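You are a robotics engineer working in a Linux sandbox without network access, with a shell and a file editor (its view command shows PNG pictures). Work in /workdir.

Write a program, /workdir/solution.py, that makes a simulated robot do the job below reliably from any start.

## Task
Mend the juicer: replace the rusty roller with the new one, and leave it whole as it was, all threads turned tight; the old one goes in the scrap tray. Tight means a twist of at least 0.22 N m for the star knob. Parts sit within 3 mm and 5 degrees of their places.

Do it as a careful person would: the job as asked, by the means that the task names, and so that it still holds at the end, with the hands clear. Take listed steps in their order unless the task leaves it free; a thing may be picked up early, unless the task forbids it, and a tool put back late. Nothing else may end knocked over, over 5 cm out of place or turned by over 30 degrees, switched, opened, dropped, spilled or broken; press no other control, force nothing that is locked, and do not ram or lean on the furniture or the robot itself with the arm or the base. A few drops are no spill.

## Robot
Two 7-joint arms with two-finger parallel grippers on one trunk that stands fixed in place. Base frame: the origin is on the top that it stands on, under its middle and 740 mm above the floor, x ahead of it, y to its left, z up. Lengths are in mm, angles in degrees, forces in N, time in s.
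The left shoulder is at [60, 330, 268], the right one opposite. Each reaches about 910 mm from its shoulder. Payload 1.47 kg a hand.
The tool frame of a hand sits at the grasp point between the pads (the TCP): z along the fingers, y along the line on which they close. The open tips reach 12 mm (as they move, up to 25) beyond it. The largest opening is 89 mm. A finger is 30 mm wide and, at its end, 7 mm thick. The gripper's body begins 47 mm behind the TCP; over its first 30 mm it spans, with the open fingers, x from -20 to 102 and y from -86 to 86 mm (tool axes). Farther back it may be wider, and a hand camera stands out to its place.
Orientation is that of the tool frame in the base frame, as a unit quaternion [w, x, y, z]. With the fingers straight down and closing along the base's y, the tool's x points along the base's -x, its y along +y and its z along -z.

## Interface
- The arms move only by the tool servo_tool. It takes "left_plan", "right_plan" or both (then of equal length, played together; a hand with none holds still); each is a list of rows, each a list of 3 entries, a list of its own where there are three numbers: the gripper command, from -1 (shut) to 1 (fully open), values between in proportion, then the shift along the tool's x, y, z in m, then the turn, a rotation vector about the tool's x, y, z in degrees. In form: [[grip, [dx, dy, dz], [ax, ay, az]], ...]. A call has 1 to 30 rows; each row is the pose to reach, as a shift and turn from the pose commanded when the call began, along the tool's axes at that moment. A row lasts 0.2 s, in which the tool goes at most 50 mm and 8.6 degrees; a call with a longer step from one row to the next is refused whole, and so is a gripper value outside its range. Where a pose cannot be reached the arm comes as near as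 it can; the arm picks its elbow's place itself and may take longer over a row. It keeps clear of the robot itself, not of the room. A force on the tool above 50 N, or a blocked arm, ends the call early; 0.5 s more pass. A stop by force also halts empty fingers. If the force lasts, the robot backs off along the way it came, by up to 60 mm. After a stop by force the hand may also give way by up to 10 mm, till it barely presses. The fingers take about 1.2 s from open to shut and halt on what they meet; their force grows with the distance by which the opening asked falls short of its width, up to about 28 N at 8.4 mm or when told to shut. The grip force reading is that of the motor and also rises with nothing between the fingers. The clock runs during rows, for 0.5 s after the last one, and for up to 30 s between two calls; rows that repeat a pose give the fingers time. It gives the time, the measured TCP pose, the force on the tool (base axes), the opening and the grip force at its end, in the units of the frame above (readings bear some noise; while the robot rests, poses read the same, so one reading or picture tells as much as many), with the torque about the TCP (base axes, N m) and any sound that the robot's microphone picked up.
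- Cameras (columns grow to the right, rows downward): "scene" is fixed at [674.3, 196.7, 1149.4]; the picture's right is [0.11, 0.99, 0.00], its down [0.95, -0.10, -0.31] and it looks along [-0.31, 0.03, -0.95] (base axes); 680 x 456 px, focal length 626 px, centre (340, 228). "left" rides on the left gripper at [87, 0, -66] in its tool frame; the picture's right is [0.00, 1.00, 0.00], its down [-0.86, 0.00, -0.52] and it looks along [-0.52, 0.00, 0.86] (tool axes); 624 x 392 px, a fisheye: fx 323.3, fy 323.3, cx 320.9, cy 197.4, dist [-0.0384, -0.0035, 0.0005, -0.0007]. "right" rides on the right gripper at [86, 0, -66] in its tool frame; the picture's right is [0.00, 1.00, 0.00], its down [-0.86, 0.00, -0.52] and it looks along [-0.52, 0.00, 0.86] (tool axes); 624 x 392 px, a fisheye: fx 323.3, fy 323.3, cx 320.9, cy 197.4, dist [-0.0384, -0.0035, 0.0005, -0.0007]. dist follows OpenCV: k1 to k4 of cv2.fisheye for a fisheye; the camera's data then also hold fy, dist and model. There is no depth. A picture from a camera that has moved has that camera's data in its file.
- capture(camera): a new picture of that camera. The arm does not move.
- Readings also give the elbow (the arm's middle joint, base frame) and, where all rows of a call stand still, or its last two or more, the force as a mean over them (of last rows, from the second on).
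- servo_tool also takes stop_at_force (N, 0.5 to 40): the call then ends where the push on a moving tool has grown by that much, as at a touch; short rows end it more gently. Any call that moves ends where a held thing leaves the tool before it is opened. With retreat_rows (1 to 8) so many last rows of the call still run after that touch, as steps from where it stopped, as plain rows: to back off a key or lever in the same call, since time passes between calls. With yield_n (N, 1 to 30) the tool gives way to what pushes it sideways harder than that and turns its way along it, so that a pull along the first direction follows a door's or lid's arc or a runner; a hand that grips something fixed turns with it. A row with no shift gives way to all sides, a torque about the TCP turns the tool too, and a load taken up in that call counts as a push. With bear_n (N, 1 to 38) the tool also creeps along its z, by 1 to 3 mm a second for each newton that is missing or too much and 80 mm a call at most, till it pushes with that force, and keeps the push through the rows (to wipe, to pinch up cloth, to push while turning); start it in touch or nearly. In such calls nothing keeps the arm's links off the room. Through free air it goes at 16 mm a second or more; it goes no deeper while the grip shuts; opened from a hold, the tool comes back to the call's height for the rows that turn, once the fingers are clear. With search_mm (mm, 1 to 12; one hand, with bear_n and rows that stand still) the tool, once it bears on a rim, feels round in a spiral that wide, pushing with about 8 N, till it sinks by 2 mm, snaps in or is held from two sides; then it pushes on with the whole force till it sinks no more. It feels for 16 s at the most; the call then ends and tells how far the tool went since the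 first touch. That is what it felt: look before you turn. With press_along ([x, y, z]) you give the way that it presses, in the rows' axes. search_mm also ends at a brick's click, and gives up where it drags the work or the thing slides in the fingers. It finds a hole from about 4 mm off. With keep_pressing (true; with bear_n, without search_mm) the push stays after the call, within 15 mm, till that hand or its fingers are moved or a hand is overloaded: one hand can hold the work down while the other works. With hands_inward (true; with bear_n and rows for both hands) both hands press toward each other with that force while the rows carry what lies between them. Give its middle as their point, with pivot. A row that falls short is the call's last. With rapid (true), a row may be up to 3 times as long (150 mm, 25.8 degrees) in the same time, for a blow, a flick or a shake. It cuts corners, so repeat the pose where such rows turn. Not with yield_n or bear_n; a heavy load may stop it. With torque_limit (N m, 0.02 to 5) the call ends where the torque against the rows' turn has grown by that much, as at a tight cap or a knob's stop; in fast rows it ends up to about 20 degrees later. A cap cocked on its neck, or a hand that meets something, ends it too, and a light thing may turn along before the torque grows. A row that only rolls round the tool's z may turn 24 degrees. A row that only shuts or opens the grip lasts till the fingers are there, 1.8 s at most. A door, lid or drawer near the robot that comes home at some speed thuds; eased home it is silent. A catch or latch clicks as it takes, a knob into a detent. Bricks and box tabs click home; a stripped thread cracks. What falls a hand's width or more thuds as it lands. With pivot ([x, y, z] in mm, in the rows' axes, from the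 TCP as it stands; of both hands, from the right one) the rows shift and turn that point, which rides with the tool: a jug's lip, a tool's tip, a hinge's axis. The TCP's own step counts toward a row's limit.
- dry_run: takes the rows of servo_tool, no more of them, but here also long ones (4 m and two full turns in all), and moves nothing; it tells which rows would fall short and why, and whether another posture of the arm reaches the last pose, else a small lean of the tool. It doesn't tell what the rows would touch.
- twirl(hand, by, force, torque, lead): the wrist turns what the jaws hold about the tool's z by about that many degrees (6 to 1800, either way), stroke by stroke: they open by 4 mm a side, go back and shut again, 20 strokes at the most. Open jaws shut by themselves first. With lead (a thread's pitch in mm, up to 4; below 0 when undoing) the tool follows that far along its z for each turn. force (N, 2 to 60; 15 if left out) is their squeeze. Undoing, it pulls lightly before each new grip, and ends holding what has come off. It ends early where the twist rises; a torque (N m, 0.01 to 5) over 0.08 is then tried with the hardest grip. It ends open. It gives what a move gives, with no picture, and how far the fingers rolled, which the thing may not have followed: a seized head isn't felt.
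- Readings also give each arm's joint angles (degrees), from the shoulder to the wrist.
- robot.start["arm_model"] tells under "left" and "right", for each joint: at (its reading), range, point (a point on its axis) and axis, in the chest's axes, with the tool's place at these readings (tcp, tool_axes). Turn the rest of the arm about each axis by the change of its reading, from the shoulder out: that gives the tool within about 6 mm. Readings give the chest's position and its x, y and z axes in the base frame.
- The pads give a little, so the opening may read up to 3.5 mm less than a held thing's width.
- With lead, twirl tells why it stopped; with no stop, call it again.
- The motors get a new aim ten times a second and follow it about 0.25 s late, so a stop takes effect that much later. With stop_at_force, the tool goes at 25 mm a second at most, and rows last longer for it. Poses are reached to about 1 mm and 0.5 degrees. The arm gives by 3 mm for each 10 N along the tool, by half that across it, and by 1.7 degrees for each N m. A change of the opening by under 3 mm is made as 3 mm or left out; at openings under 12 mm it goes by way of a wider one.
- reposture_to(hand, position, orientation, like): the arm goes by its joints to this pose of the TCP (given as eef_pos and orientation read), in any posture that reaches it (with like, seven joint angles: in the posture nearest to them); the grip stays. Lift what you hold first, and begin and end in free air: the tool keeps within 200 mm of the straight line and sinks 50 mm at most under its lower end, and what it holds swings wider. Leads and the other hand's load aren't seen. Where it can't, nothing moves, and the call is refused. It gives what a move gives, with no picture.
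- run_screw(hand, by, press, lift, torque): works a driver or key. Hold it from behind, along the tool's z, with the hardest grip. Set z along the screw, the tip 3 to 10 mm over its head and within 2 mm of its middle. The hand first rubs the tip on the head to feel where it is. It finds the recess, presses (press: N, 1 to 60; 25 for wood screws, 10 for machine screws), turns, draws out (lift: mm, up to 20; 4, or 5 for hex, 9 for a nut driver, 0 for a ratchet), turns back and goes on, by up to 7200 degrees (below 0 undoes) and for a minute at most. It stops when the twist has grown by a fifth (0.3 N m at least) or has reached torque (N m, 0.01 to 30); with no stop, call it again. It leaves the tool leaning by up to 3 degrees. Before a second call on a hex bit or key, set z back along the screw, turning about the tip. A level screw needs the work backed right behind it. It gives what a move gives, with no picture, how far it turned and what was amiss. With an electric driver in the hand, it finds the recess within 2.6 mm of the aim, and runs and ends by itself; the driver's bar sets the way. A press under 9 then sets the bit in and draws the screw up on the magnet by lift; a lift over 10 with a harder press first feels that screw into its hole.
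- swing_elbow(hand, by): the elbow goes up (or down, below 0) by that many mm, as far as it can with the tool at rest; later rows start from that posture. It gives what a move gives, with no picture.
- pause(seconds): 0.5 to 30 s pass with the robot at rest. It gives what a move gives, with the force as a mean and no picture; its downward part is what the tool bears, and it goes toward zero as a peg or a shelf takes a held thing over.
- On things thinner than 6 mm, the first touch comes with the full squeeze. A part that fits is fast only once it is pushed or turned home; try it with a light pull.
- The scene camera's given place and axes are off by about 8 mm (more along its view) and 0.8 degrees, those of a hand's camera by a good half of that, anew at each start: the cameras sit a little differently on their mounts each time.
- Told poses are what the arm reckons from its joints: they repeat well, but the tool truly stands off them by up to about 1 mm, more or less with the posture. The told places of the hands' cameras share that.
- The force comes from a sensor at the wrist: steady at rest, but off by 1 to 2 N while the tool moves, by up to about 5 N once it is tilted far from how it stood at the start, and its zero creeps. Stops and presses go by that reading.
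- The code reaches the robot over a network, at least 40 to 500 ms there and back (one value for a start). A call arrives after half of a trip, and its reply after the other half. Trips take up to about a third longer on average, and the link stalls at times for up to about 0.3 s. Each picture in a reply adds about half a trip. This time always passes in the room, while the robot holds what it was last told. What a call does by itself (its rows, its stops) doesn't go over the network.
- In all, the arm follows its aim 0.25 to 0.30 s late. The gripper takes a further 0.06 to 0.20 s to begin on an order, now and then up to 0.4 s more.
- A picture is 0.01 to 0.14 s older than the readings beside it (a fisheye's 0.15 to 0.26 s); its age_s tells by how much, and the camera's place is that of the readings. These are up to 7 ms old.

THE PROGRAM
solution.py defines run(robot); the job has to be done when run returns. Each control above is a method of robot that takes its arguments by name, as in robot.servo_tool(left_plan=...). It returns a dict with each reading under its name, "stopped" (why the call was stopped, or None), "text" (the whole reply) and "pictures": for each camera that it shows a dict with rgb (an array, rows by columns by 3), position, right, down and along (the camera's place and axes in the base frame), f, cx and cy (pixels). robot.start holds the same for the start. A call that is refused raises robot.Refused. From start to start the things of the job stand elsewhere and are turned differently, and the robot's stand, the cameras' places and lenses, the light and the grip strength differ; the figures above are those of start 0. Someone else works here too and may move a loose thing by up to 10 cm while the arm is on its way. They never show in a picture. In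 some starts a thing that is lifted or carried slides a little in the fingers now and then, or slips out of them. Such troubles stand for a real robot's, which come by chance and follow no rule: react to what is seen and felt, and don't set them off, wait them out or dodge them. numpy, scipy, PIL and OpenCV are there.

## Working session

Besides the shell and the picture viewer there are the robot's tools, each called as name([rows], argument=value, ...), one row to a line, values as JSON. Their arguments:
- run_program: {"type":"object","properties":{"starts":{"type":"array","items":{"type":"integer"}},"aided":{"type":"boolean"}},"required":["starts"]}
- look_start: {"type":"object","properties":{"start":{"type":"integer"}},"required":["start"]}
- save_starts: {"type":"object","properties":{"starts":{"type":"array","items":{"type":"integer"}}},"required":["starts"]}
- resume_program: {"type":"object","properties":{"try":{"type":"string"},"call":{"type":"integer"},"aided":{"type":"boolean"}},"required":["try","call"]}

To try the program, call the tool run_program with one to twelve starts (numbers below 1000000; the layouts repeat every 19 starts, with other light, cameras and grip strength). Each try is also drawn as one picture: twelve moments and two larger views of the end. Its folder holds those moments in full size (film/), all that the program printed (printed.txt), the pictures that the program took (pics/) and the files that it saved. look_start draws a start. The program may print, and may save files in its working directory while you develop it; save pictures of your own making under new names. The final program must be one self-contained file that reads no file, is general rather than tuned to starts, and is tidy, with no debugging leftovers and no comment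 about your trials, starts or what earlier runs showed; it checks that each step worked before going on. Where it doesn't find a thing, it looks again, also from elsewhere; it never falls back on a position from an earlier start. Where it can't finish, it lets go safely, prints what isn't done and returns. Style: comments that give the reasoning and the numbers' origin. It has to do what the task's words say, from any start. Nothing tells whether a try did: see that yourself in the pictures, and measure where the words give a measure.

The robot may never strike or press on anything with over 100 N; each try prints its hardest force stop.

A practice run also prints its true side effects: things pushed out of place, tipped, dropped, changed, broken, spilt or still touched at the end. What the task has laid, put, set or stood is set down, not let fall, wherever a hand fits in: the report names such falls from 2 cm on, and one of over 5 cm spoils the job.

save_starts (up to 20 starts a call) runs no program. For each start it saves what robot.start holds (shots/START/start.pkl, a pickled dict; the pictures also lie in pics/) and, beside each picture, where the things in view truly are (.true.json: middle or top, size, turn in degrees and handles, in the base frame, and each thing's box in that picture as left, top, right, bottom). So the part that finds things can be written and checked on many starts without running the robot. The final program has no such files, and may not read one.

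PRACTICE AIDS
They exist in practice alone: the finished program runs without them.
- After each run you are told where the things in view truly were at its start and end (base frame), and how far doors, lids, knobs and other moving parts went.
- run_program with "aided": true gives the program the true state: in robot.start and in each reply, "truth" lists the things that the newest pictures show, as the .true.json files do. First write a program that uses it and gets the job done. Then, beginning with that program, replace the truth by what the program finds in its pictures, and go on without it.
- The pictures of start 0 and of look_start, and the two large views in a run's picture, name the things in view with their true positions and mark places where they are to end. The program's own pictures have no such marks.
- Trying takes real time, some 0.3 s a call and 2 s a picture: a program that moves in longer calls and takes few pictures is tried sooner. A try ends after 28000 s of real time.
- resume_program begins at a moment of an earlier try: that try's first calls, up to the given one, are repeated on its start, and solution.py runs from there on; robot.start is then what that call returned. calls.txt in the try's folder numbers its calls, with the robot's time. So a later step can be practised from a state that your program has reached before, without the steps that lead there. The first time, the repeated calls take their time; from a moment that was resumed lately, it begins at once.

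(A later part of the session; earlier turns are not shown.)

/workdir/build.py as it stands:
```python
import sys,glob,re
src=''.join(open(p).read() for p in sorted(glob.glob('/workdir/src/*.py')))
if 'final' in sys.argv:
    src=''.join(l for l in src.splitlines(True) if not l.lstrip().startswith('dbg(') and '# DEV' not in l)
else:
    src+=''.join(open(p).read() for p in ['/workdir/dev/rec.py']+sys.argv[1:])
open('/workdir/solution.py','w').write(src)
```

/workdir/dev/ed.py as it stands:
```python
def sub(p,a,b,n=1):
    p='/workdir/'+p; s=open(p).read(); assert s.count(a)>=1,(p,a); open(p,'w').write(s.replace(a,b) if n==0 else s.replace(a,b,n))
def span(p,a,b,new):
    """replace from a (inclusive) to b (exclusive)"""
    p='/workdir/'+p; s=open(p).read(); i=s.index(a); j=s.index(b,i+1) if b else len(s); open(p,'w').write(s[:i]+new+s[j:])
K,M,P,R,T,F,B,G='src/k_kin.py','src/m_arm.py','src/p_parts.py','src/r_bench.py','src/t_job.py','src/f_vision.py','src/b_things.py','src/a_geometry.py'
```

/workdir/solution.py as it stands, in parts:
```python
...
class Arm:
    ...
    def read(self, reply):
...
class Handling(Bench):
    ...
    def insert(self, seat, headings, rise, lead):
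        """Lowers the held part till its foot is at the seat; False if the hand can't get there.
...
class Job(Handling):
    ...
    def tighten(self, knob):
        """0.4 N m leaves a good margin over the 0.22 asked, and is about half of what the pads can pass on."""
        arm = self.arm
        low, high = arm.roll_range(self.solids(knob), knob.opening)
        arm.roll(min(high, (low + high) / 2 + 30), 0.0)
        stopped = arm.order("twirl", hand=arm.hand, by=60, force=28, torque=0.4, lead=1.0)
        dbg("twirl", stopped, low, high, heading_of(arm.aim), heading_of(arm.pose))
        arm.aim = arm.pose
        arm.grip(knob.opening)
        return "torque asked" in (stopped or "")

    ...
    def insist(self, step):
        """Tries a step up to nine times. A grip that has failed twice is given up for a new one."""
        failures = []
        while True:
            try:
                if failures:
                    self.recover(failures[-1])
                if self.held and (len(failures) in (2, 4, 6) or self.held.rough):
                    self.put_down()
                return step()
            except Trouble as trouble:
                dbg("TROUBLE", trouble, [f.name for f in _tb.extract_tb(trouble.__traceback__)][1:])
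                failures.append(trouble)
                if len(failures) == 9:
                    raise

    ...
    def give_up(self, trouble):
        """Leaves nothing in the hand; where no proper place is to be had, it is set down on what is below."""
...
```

```bash
cd /workdir; cat > tmp/p4.py <<'E'
import sys; sys.path.insert(0,'dev')
from ed import *
sub(T,'''"""0.4 N m leaves a good margin over the 0.22 asked, and is about half of what the pads can pass on."""''',
 '''"""0.4 N m leaves a good margin over the 0.22 asked; the pads slip on the star at about 0.55."""''')
sub(T,'''        except Trouble as trouble:
            job.give_up(trouble)
''','''        except Exception as trouble:  # whatever the cause, nothing is left hanging in the hand
            job.give_up(trouble)
''')
E
python3 tmp/p4.py; python3 build.py final; python3 -c "import ast;ast.parse(open('solution.py').read())"; grep -n "dbg\|DEV\|open(\|truth\|Recorder\|_tb\|pickle" solution.py; awk 'length>120' solution.py | wc -l; tail -32 solution.py; grep -n "#\|\"\"\"" solution.py | grep -i "start \|trial\|run\b\|runs\|tries\|earlier\|seen in\|layout" 
```

```text
1648:        self.move_into_open(part)
1652:    def move_into_open(self, part):
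2107:                    self.move_into_open(part)
2140:                        self.move_into_open(part)
0
                ("putting the cheek plate back", self.refit_plate),
                ("tightening the first star knob", lambda: self.screw_on(first)),
                ("tightening the second star knob", lambda: self.screw_on(second)),
                ("seeing that the rusty roller is still in the tray", self.leave_rusty_roller)]

    def give_up(self, trouble):
        """Leaves nothing in the hand; where no proper place is to be had, it is set down on what is below."""
        for leave in (self.put_down, self.set_down_here):
            try:
                self.recover(trouble)
                if self.held:
                    leave()
            except Trouble as further:
                trouble = further

    def set_down_here(self):
        self.arm.feel(raised(self.arm.at, -self.arm.at[2]), 5.0)
        self.let_go(None)


def run(robot):
    """Does the steps in their order, and stops at the first that can't be done."""
    job = Job(robot)
    steps = job.steps()
    for index, (_, step) in enumerate(steps):
        try:
            job.insist(step)
        except Exception as trouble:  # whatever the cause, nothing is left hanging in the hand
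            job.give_up(trouble)
            print(f"Stopped, because {trouble}. Not done: {'; '.join(name for name, _ in steps[index:])}.")
            return
    print("The juicer is mended, and the rusty roller is in the scrap tray.")
765:        """The servo's rows for these poses; its grip command runs from -1 to 1 over 89 mm."""
1878:        """Turns the open hand on a knob to the start of a stroke; gives the stroke's angle."""
1959:        """Runs the knob down till it is snug, and has the robot tighten it.
2150:        """Tries a step up to nine times. A grip that has failed twice is given up for a new one."""
```

run_program(starts=[400,401,402,403,404,405,406,407,408,409,410,411])

```text
start 400: the program ran to its end; ended at 1224 s after 607 calls; force stops 0; side effects: none; picture: runs/036_start400/film.png
truly, at the start (base frame, mm): roller middle [247.0, 281.0, 82.0], turned -135.0 degrees; roller middle [259.0, 235.0, 82.0], turned -135.0 degrees; green cheek plate middle [245.0, 250.0, 145.0], turned -135.0 degrees; star knob middle [300.0, 314.0, 145.0], turned -135.0 degrees; star knob middle [181.0, 195.0, 145.0], turned -135.0 degrees; rusty roller middle [214.0, 248.0, 82.0], turned -135.0 degrees; cane scrap top [438.0, 424.0, 4.0], turned -135.0 degrees; leaflet middle [492.0, 93.0, 133.0], turned -140.0 degrees; scrap tray middle [438.0, 424.0, 18.0], turned -135.0 degrees
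truly, at the end (base frame, mm): roller middle [247.0, 281.0, 82.0], turned -134.0 degrees; roller middle [214.0, 247.0, 82.0], turned 51.0 degrees; roller middle [259.0, 236.0, 82.0], turned -135.0 degrees; green cheek plate middle [245.0, 250.0, 145.0], turned -135.0 degrees; star knob middle [300.0, 314.0, 145.0], turned 87.0 degrees; star knob middle [181.0, 195.0, 145.0], turned 34.0 degrees; rusty roller middle [434.0, 424.0, 26.0], turned 134.0 degrees; cane scrap top [438.0, 424.0, 4.0], turned -135.0 degrees; scrap tray middle [438.0, 424.0, 18.0], turned -135.0 degrees; leaflet middle [492.0, 93.0, 133.0], turned -140.0 degrees
The juicer is mended, and the rusty roller is in the scrap tray.

start 401: the program ran to its end; ended at 902 s after 437 calls; force stops 0; side effects: none; picture: runs/036_start401/film.png
truly, at the start (base frame, mm): roller middle [318.0, 281.0, 82.0], turned -135.0 degrees; roller middle [105.0, 10.0, 62.0], turned 22.0 degrees; roller middle [330.0, 235.0, 82.0], turned -135.0 degrees; green cheek plate middle [316.0, 250.0, 145.0], turned -135.0 degrees; star knob middle [371.0, 314.0, 145.0], turned -135.0 degrees; star knob middle [252.0, 195.0, 145.0], turned -135.0 degrees; rusty roller middle [285.0, 248.0, 82.0], turned -135.0 degrees; cane scrap top [509.0, 424.0, 4.0], turned -135.0 degrees; leaflet middle [540.0, 46.0, 133.0], turned -132.0 degrees; scrap tray middle [509.0, 424.0, 18.0], turned -135.0 degrees
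truly, at the end (base frame, mm): roller middle [318.0, 281.0, 82.0], turned -135.0 degrees; roller middle [285.0, 248.0, 82.0], turned 180.0 degrees; roller middle [330.0, 235.0, 82.0], turned -135.0 degrees; green cheek plate middle [316.0, 250.0, 145.0], turned -135.0 degrees; star knob middle [371.0, 314.0, 145.0], turned 85.0 degrees; star knob middle [252.0, 195.0, 145.0], turned 74.0 degrees; rusty roller middle [511.0, 428.0, 26.0], turned 133.0 degrees; cane scrap top [509.0, 424.0, 4.0], turned -135.0 degrees; scrap tray middle [509.0, 424.0, 18.0], turned -135.0 degrees; leaflet middle [540.0, 46.0, 133.0], turned -132.0 degrees
The juicer is mended, and the rusty roller is in the scrap tray.

start 402: the program ran to its end; ended at 3893 s after 2051 calls; force stops 0; side effects: none; picture: runs/036_start402/film.png
truly, at the start (base frame, mm): roller middle [318.0, 285.0, 82.0], turned 45.0 degrees; roller middle [178.0, 429.0, 62.0], turned -94.0 degrees; roller middle [306.0, 330.0, 82.0], turned 45.0 degrees; green cheek plate middle [321.0, 316.0, 145.0], turned 45.0 degrees; star knob middle [266.0, 252.0, 145.0], turned 45.0 degrees; star knob middle [385.0, 371.0, 145.0], turned 45.0 degrees; rusty roller middle [352.0, 318.0, 82.0], turned 45.0 degrees; cane scrap top [127.0, 141.0, 4.0], turned 45.0 degrees; scrap tray middle [127.0, 141.0, 18.0], turned 45.0 degrees
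truly, at the end (base frame, mm): roller middle [318.0, 285.0, 82.0], turned 45.0 degrees; roller middle [178.0, 429.0, 62.0], turned -94.0 degrees; roller middle [306.0, 330.0, 82.0], turned 45.0 degrees; green cheek plate middle [429.0, 188.0, 22.0], turned 10.0 degrees; star knob middle [270.0, 84.0, 14.0], turned -114.0 degrees; star knob middle [311.0, 523.0, 14.0], turned -56.0 degrees; rusty roller middle [351.0, 318.0, 82.0], turned 45.0 degrees; cane scrap top [127.0, 141.0, 4.0], turned 45.0 degrees; leaflet middle [23.0, 574.0, 133.0], turned 44.0 degrees
Stopped, because the cheek plate was not found. Not done: lifting off the cheek plate; putting the rusty roller in the scrap tray; fitting the new roller; putting the cheek plate back; tightening the first star knob; tightening the second star knob; seeing that the rusty roller is still in the tray.

start 403: the program ran to its end; ended at 1022 s after 532 calls; force stops 0; side effects: none; picture: runs/036_start403/film.png
truly, at the start (base frame, mm): roller middle [285.0, -318.0, 82.0], turned -45.0 degrees; roller middle [478.0, -310.0, 62.0], turned -65.0 degrees; roller middle [330.0, -306.0, 82.0], turned -45.0 degrees; green cheek plate middle [316.0, -321.0, 145.0], turned -45.0 degrees; star knob middle [252.0, -266.0, 145.0], turned -45.0 degrees; star knob middle [370.0, -385.0, 145.0], turned -45.0 degrees; rusty roller middle [318.0, -352.0, 82.0], turned -45.0 degrees; cane scrap top [141.0, -127.0, 4.0], turned -45.0 degrees; leaflet middle [625.0, -125.0, 133.0], turned -54.0 degrees; scrap tray middle [141.0, -127.0, 18.0], turned -45.0 degrees
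truly, at the end (base frame, mm): roller middle [285.0, -318.0, 82.0], turned -45.0 degrees; roller middle [319.0, -352.0, 82.0], turned -142.0 degrees; roller middle [330.0, -306.0, 82.0], turned -45.0 degrees; green cheek plate middle [316.0, -321.0, 145.0], turned -45.0 degrees; star knob middle [252.0, -266.0, 145.0], turned 179.0 degrees; star knob middle [370.0, -385.0, 145.0], turned 77.0 degrees; rusty roller middle [138.0, -121.0, 26.0], turned 45.0 degrees; cane scrap top [142.0, -127.0, 4.0], turned -45.0 degrees; scrap tray middle [142.0, -127.0, 18.0], turned -45.0 degrees
The juicer is mended, and the rusty roller is in the scrap tray.

start 404: the program ran to its end; ended at 1000 s after 492 calls; force stops 0; side effects: none; picture: runs/036_start404/film.png
truly, at the start (base frame, mm): roller middle [285.0, -318.0, 82.0], turned -45.0 degrees; roller middle [435.0, -395.0, 41.0], turned -27.0 degrees; roller middle [330.0, -306.0, 82.0], turned -45.0 degrees; green cheek plate middle [316.0, -321.0, 145.0], turned -45.0 degrees; star knob middle [252.0, -266.0, 145.0], turned -45.0 degrees; star knob middle [370.0, -385.0, 145.0], turned -45.0 degrees; rusty roller middle [318.0, -352.0, 82.0], turned -45.0 degrees; cane scrap top [141.0, -127.0, 4.0], turned -45.0 degrees; scrap tray middle [141.0, -127.0, 18.0], turned -45.0 degrees; leaflet middle [615.0, -177.0, 133.0], turned -24.0 degrees
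truly, at the end (base frame, mm): roller middle [284.0, -318.0, 82.0], turned -45.0 degrees; roller middle [318.0, -351.0, 82.0], turned 131.0 degrees; roller middle [330.0, -306.0, 82.0], turned -45.0 degrees; green cheek plate middle [316.0, -321.0, 145.0], turned -45.0 degrees; star knob middle [252.0, -266.0, 145.0], turned 150.0 degrees; star knob middle [370.0, -385.0, 145.0], turned 166.0 degrees; rusty roller middle [137.0, -122.0, 26.0], turned 45.0 degrees; cane scrap top [142.0, -128.0, 4.0], turned -45.0 degrees; scrap tray middle [142.0, -128.0, 18.0], turned -45.0 degrees
The juicer is mended, and the rusty roller is in the scrap tray.

start 405: the program ran to its end; ended at 897 s after 448 calls; force stops 0; side effects: none; picture: runs/036_start405/film.png
truly, at the start (base frame, mm): roller middle [285.0, -318.0, 82.0], turned -45.0 degrees; roller middle [396.0, -570.0, 62.0], turned -64.0 degrees; roller middle [330.0, -306.0, 82.0], turned -45.0 degrees; green cheek plate middle [316.0, -321.0, 145.0], turned -45.0 degrees; star knob middle [252.0, -266.0, 145.0], turned -45.0 degrees; star knob middle [370.0, -385.0, 145.0], turned -45.0 degrees; rusty roller middle [318.0, -352.0, 82.0], turned -45.0 degrees; cane scrap top [141.0, -127.0, 4.0], turned -45.0 degrees; leaflet middle [611.0, -148.0, 133.0], turned -28.0 degrees; scrap tray middle [141.0, -127.0, 18.0], turned -45.0 degrees
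truly, at the end (base frame, mm): roller middle [285.0, -318.0, 82.0], turned -45.0 degrees; roller middle [318.0, -351.0, 82.0], turned -104.0 degrees; roller middle [330.0, -306.0, 82.0], turned -45.0 degrees; green cheek plate middle [316.0, -321.0, 145.0], turned -46.0 degrees; star knob middle [252.0, -266.0, 145.0], turned 176.0 degrees; star knob middle [370.0, -385.0, 145.0], turned 165.0 degrees; rusty roller middle [137.0, -123.0, 26.0], turned 45.0 degrees; cane scrap top [142.0, -128.0, 4.0], turned -45.0 degrees; scrap tray middle [142.0, -128.0, 18.0], turned -45.0 degrees
The juicer is mended, and the rusty roller is in the scrap tray.

start 406: the program ran to its end; ended at 1096 s after 576 calls; force stops 0; side effects: none; picture: runs/036_start406/film.png
truly, at the start (base frame, mm): roller middle [247.0, 281.0, 82.0], turned -135.0 degrees; roller middle [184.0, 5.0, 22.0], turned -139.0 degrees; roller middle [259.0, 235.0, 82.0], turned -135.0 degrees; green cheek plate middle [245.0, 250.0, 145.0], turned -135.0 degrees; star knob middle [300.0, 314.0, 145.0], turned -135.0 degrees; star knob middle [181.0, 195.0, 145.0], turned -135.0 degrees; rusty roller middle [214.0, 248.0, 82.0], turned -135.0 degrees; cane scrap top [438.0, 424.0, 4.0], turned -135.0 degrees; leaflet middle [448.0, 19.0, 133.0], turned -143.0 degrees
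truly, at the end (base frame, mm): roller middle [247.0, 281.0, 82.0], turned -135.0 degrees; roller middle [214.0, 248.0, 82.0], turned -63.0 degrees; roller middle [259.0, 236.0, 82.0], turned -135.0 degrees; green cheek plate middle [245.0, 250.0, 145.0], turned -135.0 degrees; star knob middle [300.0, 314.0, 145.0], turned 85.0 degrees; star knob middle [181.0, 195.0, 145.0], turned 77.0 degrees; rusty roller middle [435.0, 426.0, 26.0], turned -45.0 degrees; cane scrap top [438.0, 425.0, 4.0], turned -135.0 degrees; scrap tray middle [438.0, 425.0, 18.0], turned -135.0 degrees; leaflet middle [450.0, 20.0, 133.0], turned -143.0 degrees
The juicer is mended, and the rusty roller is in the scrap tray.

start 407: the program ran to its end; ended at 912 s after 476 calls; force stops 0; side effects: none; picture: runs/036_start407/film.png
truly, at the start (base frame, mm): roller middle [285.0, -318.0, 82.0], turned -45.0 degrees; roller middle [567.0, -385.0, 22.0], turned 135.0 degrees; roller middle [330.0, -306.0, 82.0], turned -45.0 degrees; green cheek plate middle [316.0, -321.0, 145.0], turned -45.0 degrees; star knob middle [252.0, -266.0, 145.0], turned -45.0 degrees; star knob middle [370.0, -385.0, 145.0], turned -45.0 degrees; rusty roller middle [318.0, -352.0, 82.0], turned -45.0 degrees; cane scrap top [141.0, -127.0, 4.0], turned -45.0 degrees; leaflet middle [532.0, -162.0, 133.0], turned -28.0 degrees; scrap tray middle [141.0, -127.0, 18.0], turned -45.0 degrees
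truly, at the end (base frame, mm): roller middle [284.0, -318.0, 82.0], turned -45.0 degrees; roller middle [318.0, -351.0, 82.0], turned 26.0 degrees; roller middle [330.0, -306.0, 82.0], turned -45.0 degrees; green cheek plate middle [316.0, -321.0, 145.0], turned -45.0 degrees; star knob middle [252.0, -266.0, 145.0], turned 172.0 degrees; star knob middle [370.0, -385.0, 145.0], turned 163.0 degrees; rusty roller middle [138.0, -123.0, 26.0], turned 45.0 degrees; cane scrap top [142.0, -128.0, 4.0], turned -45.0 degrees; scrap tray middle [142.0, -128.0, 18.0], turned -45.0 degrees; leaflet middle [532.0, -162.0, 133.0], turned -28.0 degrees
The juicer is mended, and the rusty roller is in the scrap tray.

start 408: the program ran to its end; ended at 818 s after 381 calls; force stops 0; side effects: none; picture: runs/036_start408/film.png
truly, at the start (base frame, mm): roller middle [285.0, -318.0, 82.0], turned -45.0 degrees; roller middle [499.0, -583.0, 22.0], turned 173.0 degrees; roller middle [330.0, -306.0, 82.0], turned -45.0 degrees; green cheek plate middle [316.0, -321.0, 145.0], turned -45.0 degrees; star knob middle [252.0, -266.0, 145.0], turned -45.0 degrees; star knob middle [370.0, -385.0, 145.0], turned -45.0 degrees; rusty roller middle [318.0, -352.0, 82.0], turned -45.0 degrees; cane scrap top [141.0, -127.0, 4.0], turned -45.0 degrees; leaflet middle [537.0, -71.0, 133.0], turned -28.0 degrees
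truly, at the end (base frame, mm): roller middle [285.0, -318.0, 82.0], turned -43.0 degrees; roller middle [575.0, -735.0, 22.0], turned -83.0 degrees; roller middle [330.0, -305.0, 82.0], turned -40.0 degrees; green cheek plate middle [259.0, -519.0, 22.0], turned -45.0 degrees; star knob middle [226.0, -13.0, 14.0], turned -133.0 degrees; star knob middle [510.0, -296.0, 14.0], turned -164.0 degrees; cane scrap top [142.0, -127.0, 4.0], turned -45.0 degrees; leaflet middle [537.0, -71.0, 133.0], turned -28.0 degrees; scrap tray middle [142.0, -127.0, 18.0], turned -45.0 degrees
Stopped, because the new roller met something above its place. Not done: fitting the new roller; putting the cheek plate back; tightening the first star knob; tightening the second star knob; seeing that the rusty roller is still in the tray.

start 409: the program ran to its end; ended at 1036 s after 460 calls; force stops 0; side effects: none; picture: runs/036_start409/film.png
truly, at the start (base frame, mm): roller middle [285.0, -318.0, 82.0], turned -45.0 degrees; roller middle [505.0, -612.0, 62.0], turned 166.0 degrees; roller middle [330.0, -306.0, 82.0], turned -45.0 degrees; green cheek plate middle [316.0, -321.0, 145.0], turned -45.0 degrees; star knob middle [252.0, -266.0, 145.0], turned -45.0 degrees; star knob middle [370.0, -385.0, 145.0], turned -45.0 degrees; rusty roller middle [318.0, -352.0, 82.0], turned -45.0 degrees; cane scrap top [141.0, -127.0, 4.0], turned -45.0 degrees; leaflet middle [492.0, -91.0, 133.0], turned -41.0 degrees; scrap tray middle [141.0, -127.0, 18.0], turned -45.0 degrees
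truly, at the end (base frame, mm): roller middle [284.0, -318.0, 82.0], turned -45.0 degrees; roller middle [317.0, -352.0, 82.0], turned 123.0 degrees; roller middle [330.0, -306.0, 82.0], turned -45.0 degrees; green cheek plate middle [316.0, -321.0, 145.0], turned -45.0 degrees; star knob middle [252.0, -266.0, 145.0], turned 175.0 degrees; star knob middle [370.0, -385.0, 145.0], turned 166.0 degrees; rusty roller middle [135.0, -123.0, 26.0], turned 45.0 degrees; cane scrap top [142.0, -128.0, 4.0], turned -45.0 degrees; scrap tray middle [142.0, -128.0, 18.0], turned -45.0 degrees; leaflet middle [492.0, -91.0, 133.0], turned -41.0 degrees
The juicer is mended, and the rusty roller is in the scrap tray.

start 410: the program ran to its end; ended at 971 s after 458 calls; force stops 0; side effects: none; picture: runs/036_start410/film.png
truly, at the start (base frame, mm): roller middle [285.0, -318.0, 82.0], turned -45.0 degrees; roller middle [309.0, -538.0, 62.0], turned -86.0 degrees; roller middle [330.0, -306.0, 82.0], turned -45.0 degrees; green cheek plate middle [316.0, -321.0, 145.0], turned -45.0 degrees; star knob middle [252.0, -266.0, 145.0], turned -45.0 degrees; star knob middle [370.0, -385.0, 145.0], turned -45.0 degrees; rusty roller middle [318.0, -352.0, 82.0], turned -45.0 degrees; cane scrap top [141.0, -127.0, 4.0], turned -45.0 degrees; leaflet middle [424.0, -68.0, 133.0], turned -62.0 degrees; scrap tray middle [141.0, -127.0, 18.0], turned -45.0 degrees
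truly, at the end (base frame, mm): roller middle [284.0, -318.0, 82.0], turned -45.0 degrees; roller middle [318.0, -352.0, 82.0], turned -127.0 degrees; roller middle [330.0, -306.0, 82.0], turned -45.0 degrees; green cheek plate middle [315.0, -320.0, 145.0], turned -45.0 degrees; star knob middle [252.0, -266.0, 145.0], turned 175.0 degrees; star knob middle [370.0, -385.0, 145.0], turned 156.0 degrees; rusty roller middle [135.0, -122.0, 26.0], turned 45.0 degrees; cane scrap top [142.0, -128.0, 4.0], turned -45.0 degrees; scrap tray middle [142.0, -128.0, 18.0], turned -45.0 degrees; leaflet middle [424.0, -68.0, 133.0], turned -62.0 degrees
The juicer is mended, and the rusty roller is in the scrap tray.

start 411: the program ran to its end; ended at 890 s after 426 calls; force stops 0; side effects: none; picture: runs/036_start411/film.png
truly, at the start (base frame, mm): roller middle [318.0, 281.0, 82.0], turned -135.0 degrees; roller middle [67.0, 148.0, 62.0], turned 141.0 degrees; roller middle [330.0, 235.0, 82.0], turned -135.0 degrees; green cheek plate middle [316.0, 250.0, 145.0], turned -135.0 degrees; star knob middle [371.0, 314.0, 145.0], turned -135.0 degrees; star knob middle [252.0, 195.0, 145.0], turned -135.0 degrees; rusty roller middle [285.0, 248.0, 82.0], turned -135.0 degrees; cane scrap top [509.0, 424.0, 4.0], turned -135.0 degrees; scrap tray middle [509.0, 424.0, 18.0], turned -135.0 degrees
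truly, at the end (base frame, mm): roller middle [318.0, 281.0, 82.0], turned -135.0 degrees; roller middle [285.0, 247.0, 82.0], turned -113.0 degrees; roller middle [330.0, 236.0, 82.0], turned -135.0 degrees; green cheek plate middle [316.0, 250.0, 145.0], turned -135.0 degrees; star knob middle [371.0, 314.0, 145.0], turned 85.0 degrees; star knob middle [252.0, 195.0, 145.0], turned 74.0 degrees; rusty roller middle [502.0, 421.0, 26.0], turned -45.0 degrees; cane scrap top [510.0, 425.0, 4.0], turned -135.0 degrees; scrap tray middle [510.0, 425.0, 18.0], turned -135.0 degrees; leaflet middle [600.0, 78.0, 133.0], turned -126.0 degrees
The juicer is mended, and the rusty roller is in the scrap tray.
```

View /workdir/runs/036_start402/film.png

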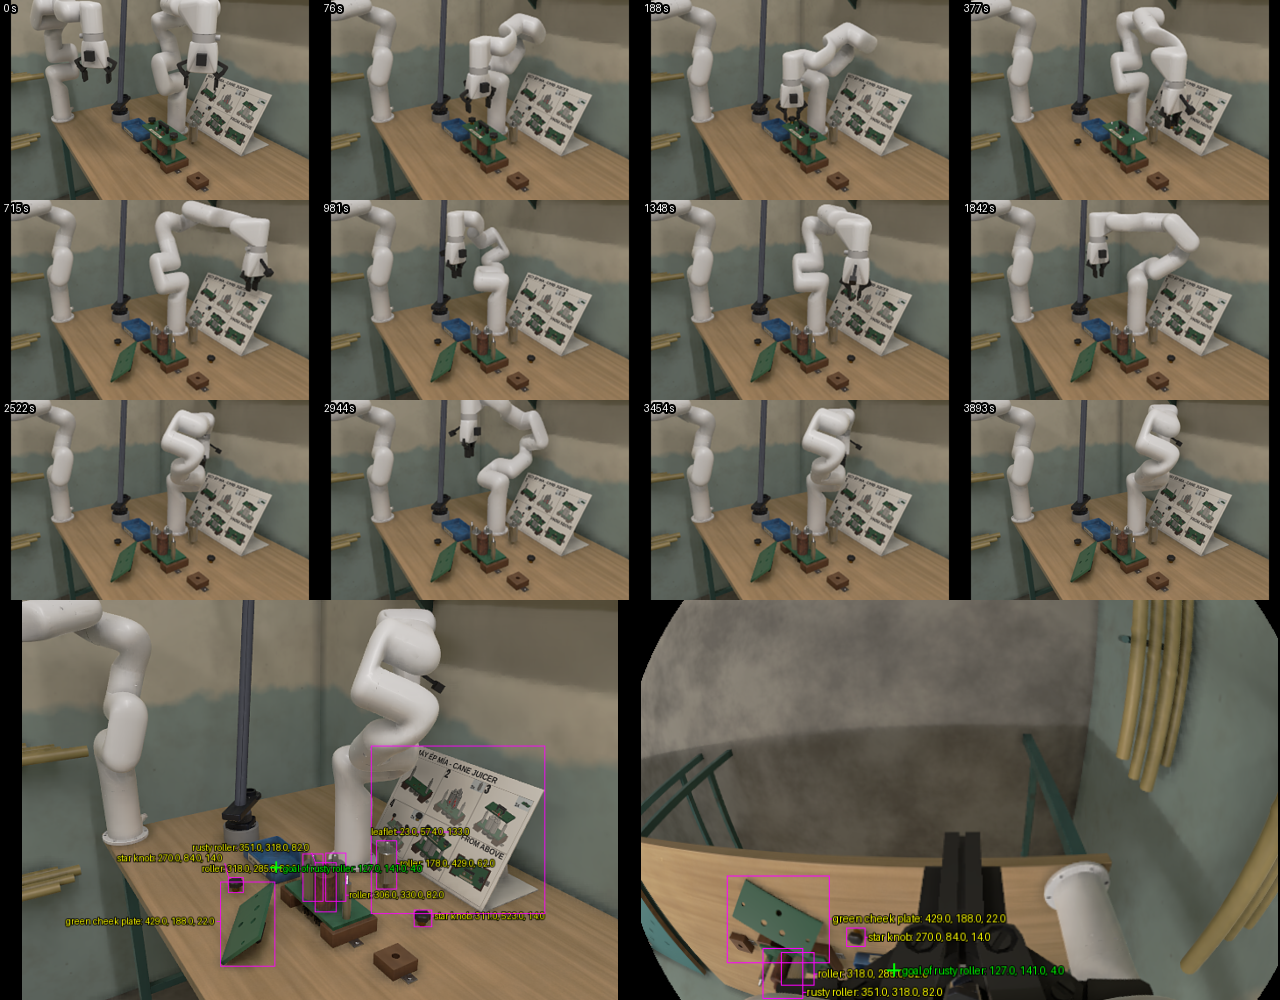

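View /workdir/runs/036_start408/film.png

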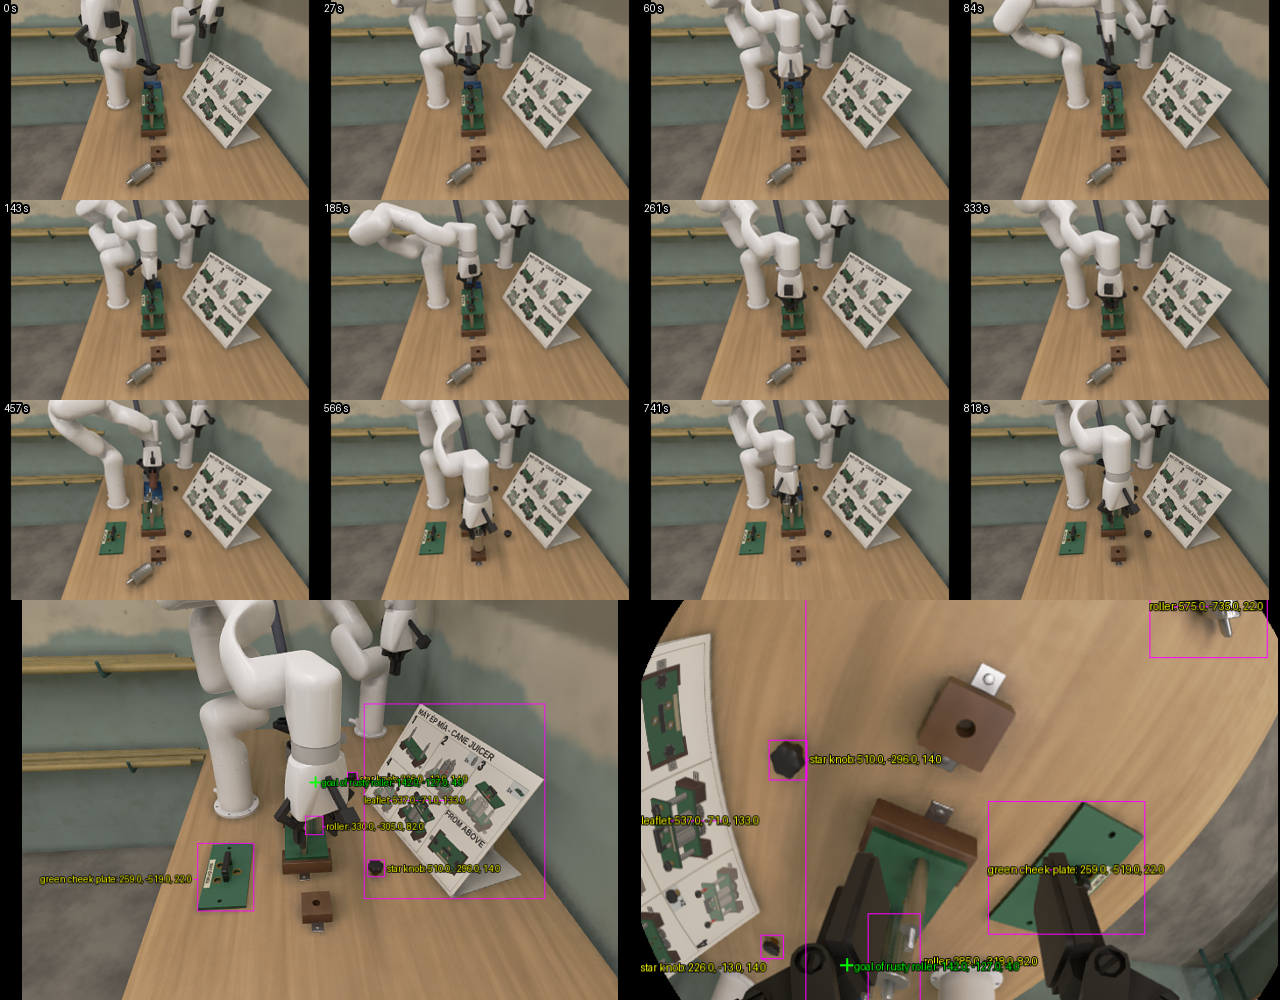

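```bash
cd /workdir; ls runs/036_start402 runs/036_start402/pics | head -20; ls runs/036_start402/pics | wc -l; head -5 runs/036_start402/calls.txt | cut -c1-250
```

```text
runs/036_start402:
calls.txt
film
film.png
pics
printed.txt
solution.py

runs/036_start402/pics:
000_left.json
000_left.png
000_right.json
000_right.png
000_scene.json
000_scene.png
007_left.json
007_left.png
012_left.json
012_left.png
028_left.json
546
1 2.3 s reposture_to
2 3.9 s reposture_to
3 4.6 s dry_run
4 9.7 s servo_tool
5 11.1 s servo_tool
```

```bash
cd /workdir; cat > dev/pics.py <<'E'
import sys,glob,cv2,numpy as np,os
run,a,b,cols,sc=sys.argv[1],int(sys.argv[2]),int(sys.argv[3]),int(sys.argv[4]),float(sys.argv[5])
times={int(l.split()[0]):l.split()[1] for l in open(f'/workdir/runs/{run}/calls.txt') if l[0].isdigit()}
fs=sorted([(int(os.path.basename(f).split('_')[0]),f) for f in glob.glob(f'/workdir/runs/{run}/pics/*.png')])
ims=[]
for n,f in fs:
    if a<=n<=b:
        im=cv2.resize(cv2.imread(f),(int(624*sc),int(392*sc)),interpolation=cv2.INTER_AREA); cv2.putText(im,f'{n} {times.get(n,"")}',(3,14),0,0.5,(0,255,255),1); ims.append(im)
while len(ims)%cols: ims.append(0*ims[0])
cv2.imwrite('/workdir/tmp/a.png',np.vstack([np.hstack(ims[i:i+cols]) for i in range(0,len(ims),cols)])); print(len(ims))
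E
awk '$2>490' runs/036_start408/calls.txt | head -3; python3 dev/pics.py 036_start408 225 400 6 0.42
```

```text
243 500.6 s dry_run
244 502.5 s servo_tool
245 503.7 s reposture_to
24
```

View /workdir/tmp/a.png

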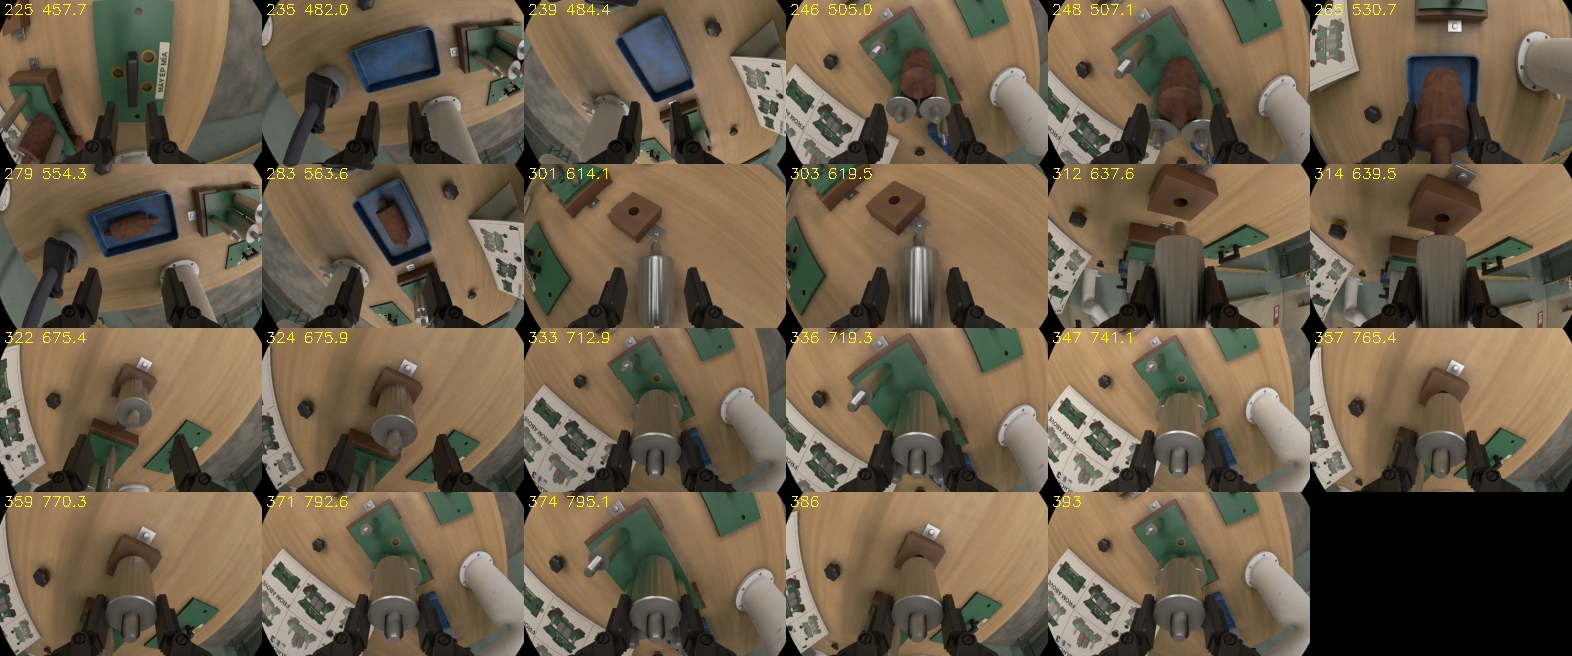

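```bash
cd /workdir; grep -n "capture" runs/033_start331/trace.txt | grep "fit_new_roller/insert\|insert/check_grip" | head -8 | cut -c1-100; ls runs/036_start408/pics | sed -n '60,90p' | grep png | tr '\n' ' '; cat runs/036_start408/pics/333_right.json | tr -d '\n ' | cut -c1-600; echo; sed -n '305,381p' runs/036_start408/calls.txt | awk '{printf "%s:%s:%s ", $1,$2,substr($4,1,5)}'
```

```text
279:  #269 capture {'camera': 'right'} stand_in_block/insert/check_grip/look
283:  #271 capture {'camera': 'right'} stand_in_block/insert/check_grip/look
304:  #289 capture {'camera': 'right'} fit_new_roller/insert/check_grip/look
309:  #292 capture {'camera': 'right'} fit_new_roller/insert/check_grip/look
335:  #313 capture {'camera': 'right'} refit_plate/insert/check_grip/look
339:  #315 capture {'camera': 'right'} refit_plate/insert/check_grip/look
364:  #335 capture {'camera': 'right'} put_on/insert/check_grip/look
368:  #337 capture {'camera': 'right'} put_on/insert/check_grip/look
301_right.png 303_right.png 312_right.png 314_right.png 322_right.png 324_right.png 333_right.png 336_right.png 347_right.png 357_right.png 359_right.png 371_right.png 374_right.png 386_right.png 393_right.png 403_right.png {"position":[338.8,-434.1,316.7],"right":[-0.9654,-0.2608,-0.0014],"down":[-0.2242,0.827,0.5156],"along":[-0.1332,0.4981,-0.8569],"f":323.3,"cx":320.9,"cy":197.4,"fy":323.3,"dist":[-0.0384,-0.0035,0.0005,-0.0007],"model":"fisheye","age_s":0.226}

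305:625.5:servo 306:627.5:servo 307:627.9:dry_r 308:632.8:servo 309:634.8:servo 310:635.1:dry_r 311:635.4:captu 312:637.6:servo 313:637.9:captu 314:639.5:servo 315:641.7:servo 316:659.3:servo 317:660.7:servo 318:665.5:servo 319:668.2:servo 320:668.5:dry_r 321:673.4:servo 322:675.4:servo 323:675.7:dry_r 324:675.9:captu 325:681.0:servo 326:682.4:servo 327:682.7:captu 328:684.3:servo 329:686.6:servo 330:704.0:servo 331:705.4:servo 332:710.2:servo 333:712.9:servo 334:713.2:dry_r 335:718.0:servo 336:719.3:servo 337:719.6:dry_r 338:719.9:captu 339:721.9:servo 340:726.7:servo 341:729.3:servo 342:729.7:dry_r 343:734.3:servo 344:734.6:dry_r 345:734.8:captu 346:739.9:servo 347:741.1:servo 348:745.9:servo 349:748.1:servo 350:748.4:dry_r 351:753.3:servo 352:755.4:servo 353:755.6:dry_r 354:755.9:captu 355:757.9:servo 356:762.8:servo 357:765.4:servo 358:765.7:dry_r 359:770.3:servo 360:770.6:dry_r 361:770.9:captu 362:774.0:servo 363:777.9:servo 364:778.2:dry_r 365:779.8:servo 366:780.1:dry_r 367:780.3:captu 368:783.6:servo 369:787.4:servo 370:787.7:dry_r 371:792.6:servo 372:794.6:servo 373:794.9:dry_r 374:795.1:captu 375:797.1:servo 376:802.0:servo 377:804.6:servo 378:809.5:servo 379:812.1:servo 380:813.5:servo 381:818.0:servo 
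```

```bash
cd /workdir; cp solution.py tmp/final_036.py; python3 build.py; python3 dev/pics.py 036_start408 333 440 4 0.62
```

```text
16
```

View /workdir/tmp/a.png

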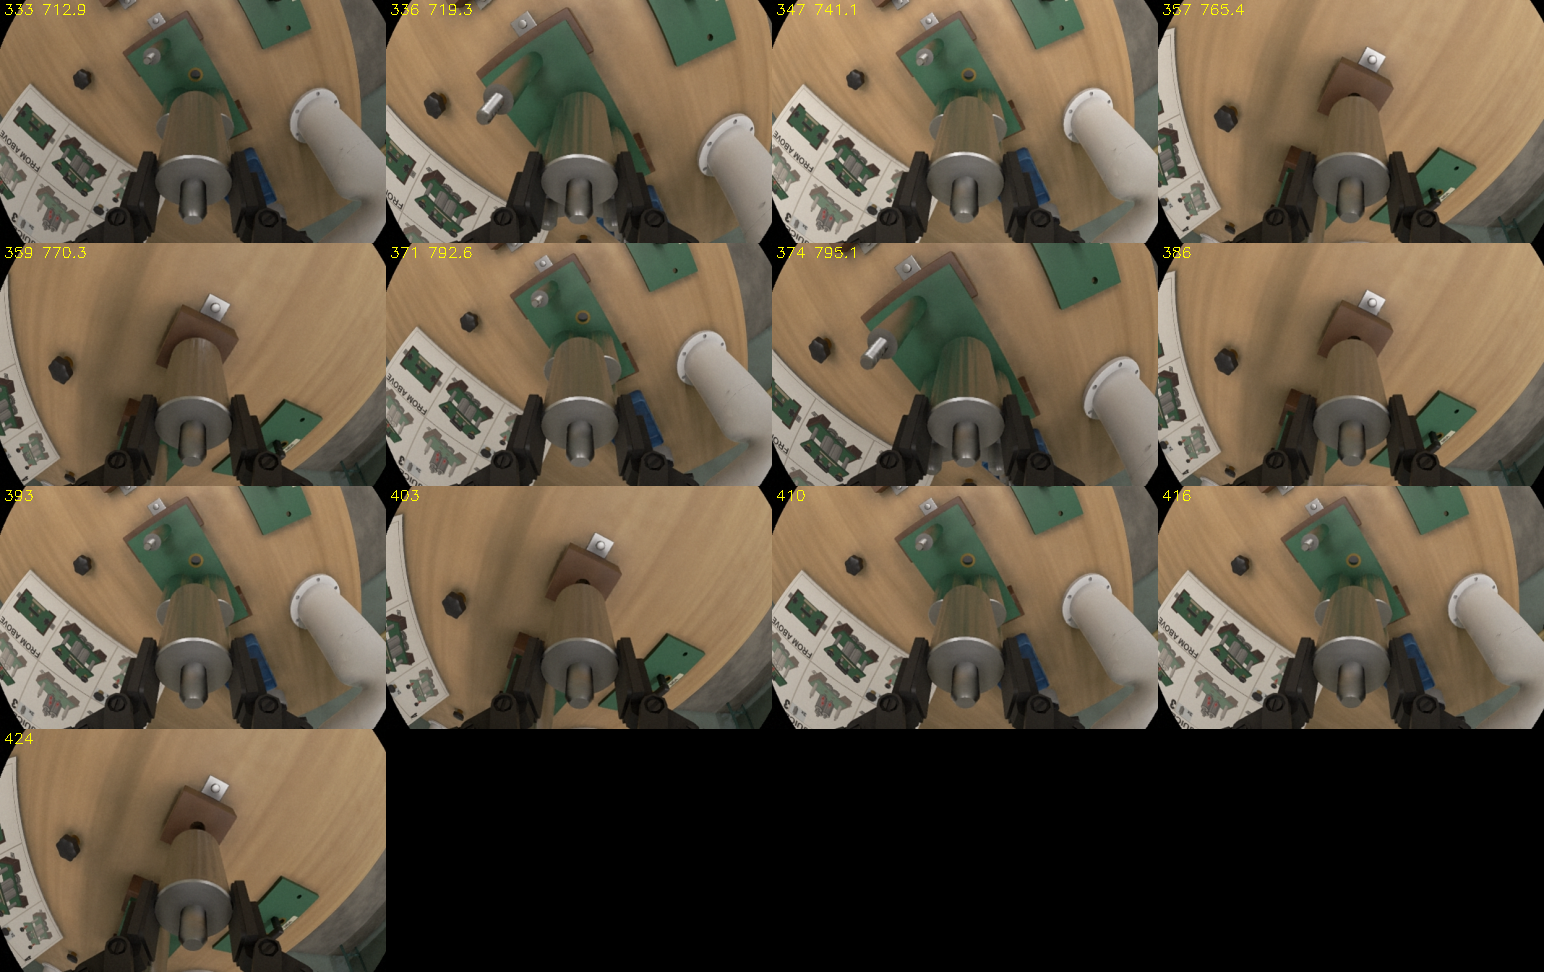

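run_program(starts=[408], aided=true)

```text
start 408: the program ran to its end; ended at 744 s after 362 calls; force stops 0; side effects: none; picture: runs/037_start408/film.png
truly, at the start (base frame, mm): roller middle [285.0, -318.0, 82.0], turned -45.0 degrees; roller middle [499.0, -583.0, 22.0], turned 173.0 degrees; roller middle [330.0, -306.0, 82.0], turned -45.0 degrees; green cheek plate middle [316.0, -321.0, 145.0], turned -45.0 degrees; star knob middle [252.0, -266.0, 145.0], turned -45.0 degrees; star knob middle [370.0, -385.0, 145.0], turned -45.0 degrees; rusty roller middle [318.0, -352.0, 82.0], turned -45.0 degrees; cane scrap top [141.0, -127.0, 4.0], turned -45.0 degrees; leaflet middle [537.0, -71.0, 133.0], turned -28.0 degrees
truly, at the end (base frame, mm): roller middle [285.0, -318.0, 82.0], turned -44.0 degrees; roller middle [521.0, -693.0, 22.0], turned -99.0 degrees; roller middle [330.0, -306.0, 82.0], turned -43.0 degrees; green cheek plate middle [259.0, -519.0, 22.0], turned -45.0 degrees; star knob middle [226.0, -13.0, 14.0], turned -130.0 degrees; star knob middle [509.0, -296.0, 14.0], turned -164.0 degrees; cane scrap top [142.0, -128.0, 4.0], turned -45.0 degrees; leaflet middle [537.0, -71.0, 133.0], turned -28.0 degrees; scrap tray middle [142.0, -128.0, 18.0], turned -45.0 degrees
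Stopped, because the new roller met something above its place. Not done: fitting the new roller; putting the cheek plate back; tightening the first star knob; tightening the second star knob; seeing that the rusty roller is still in the tray.
```

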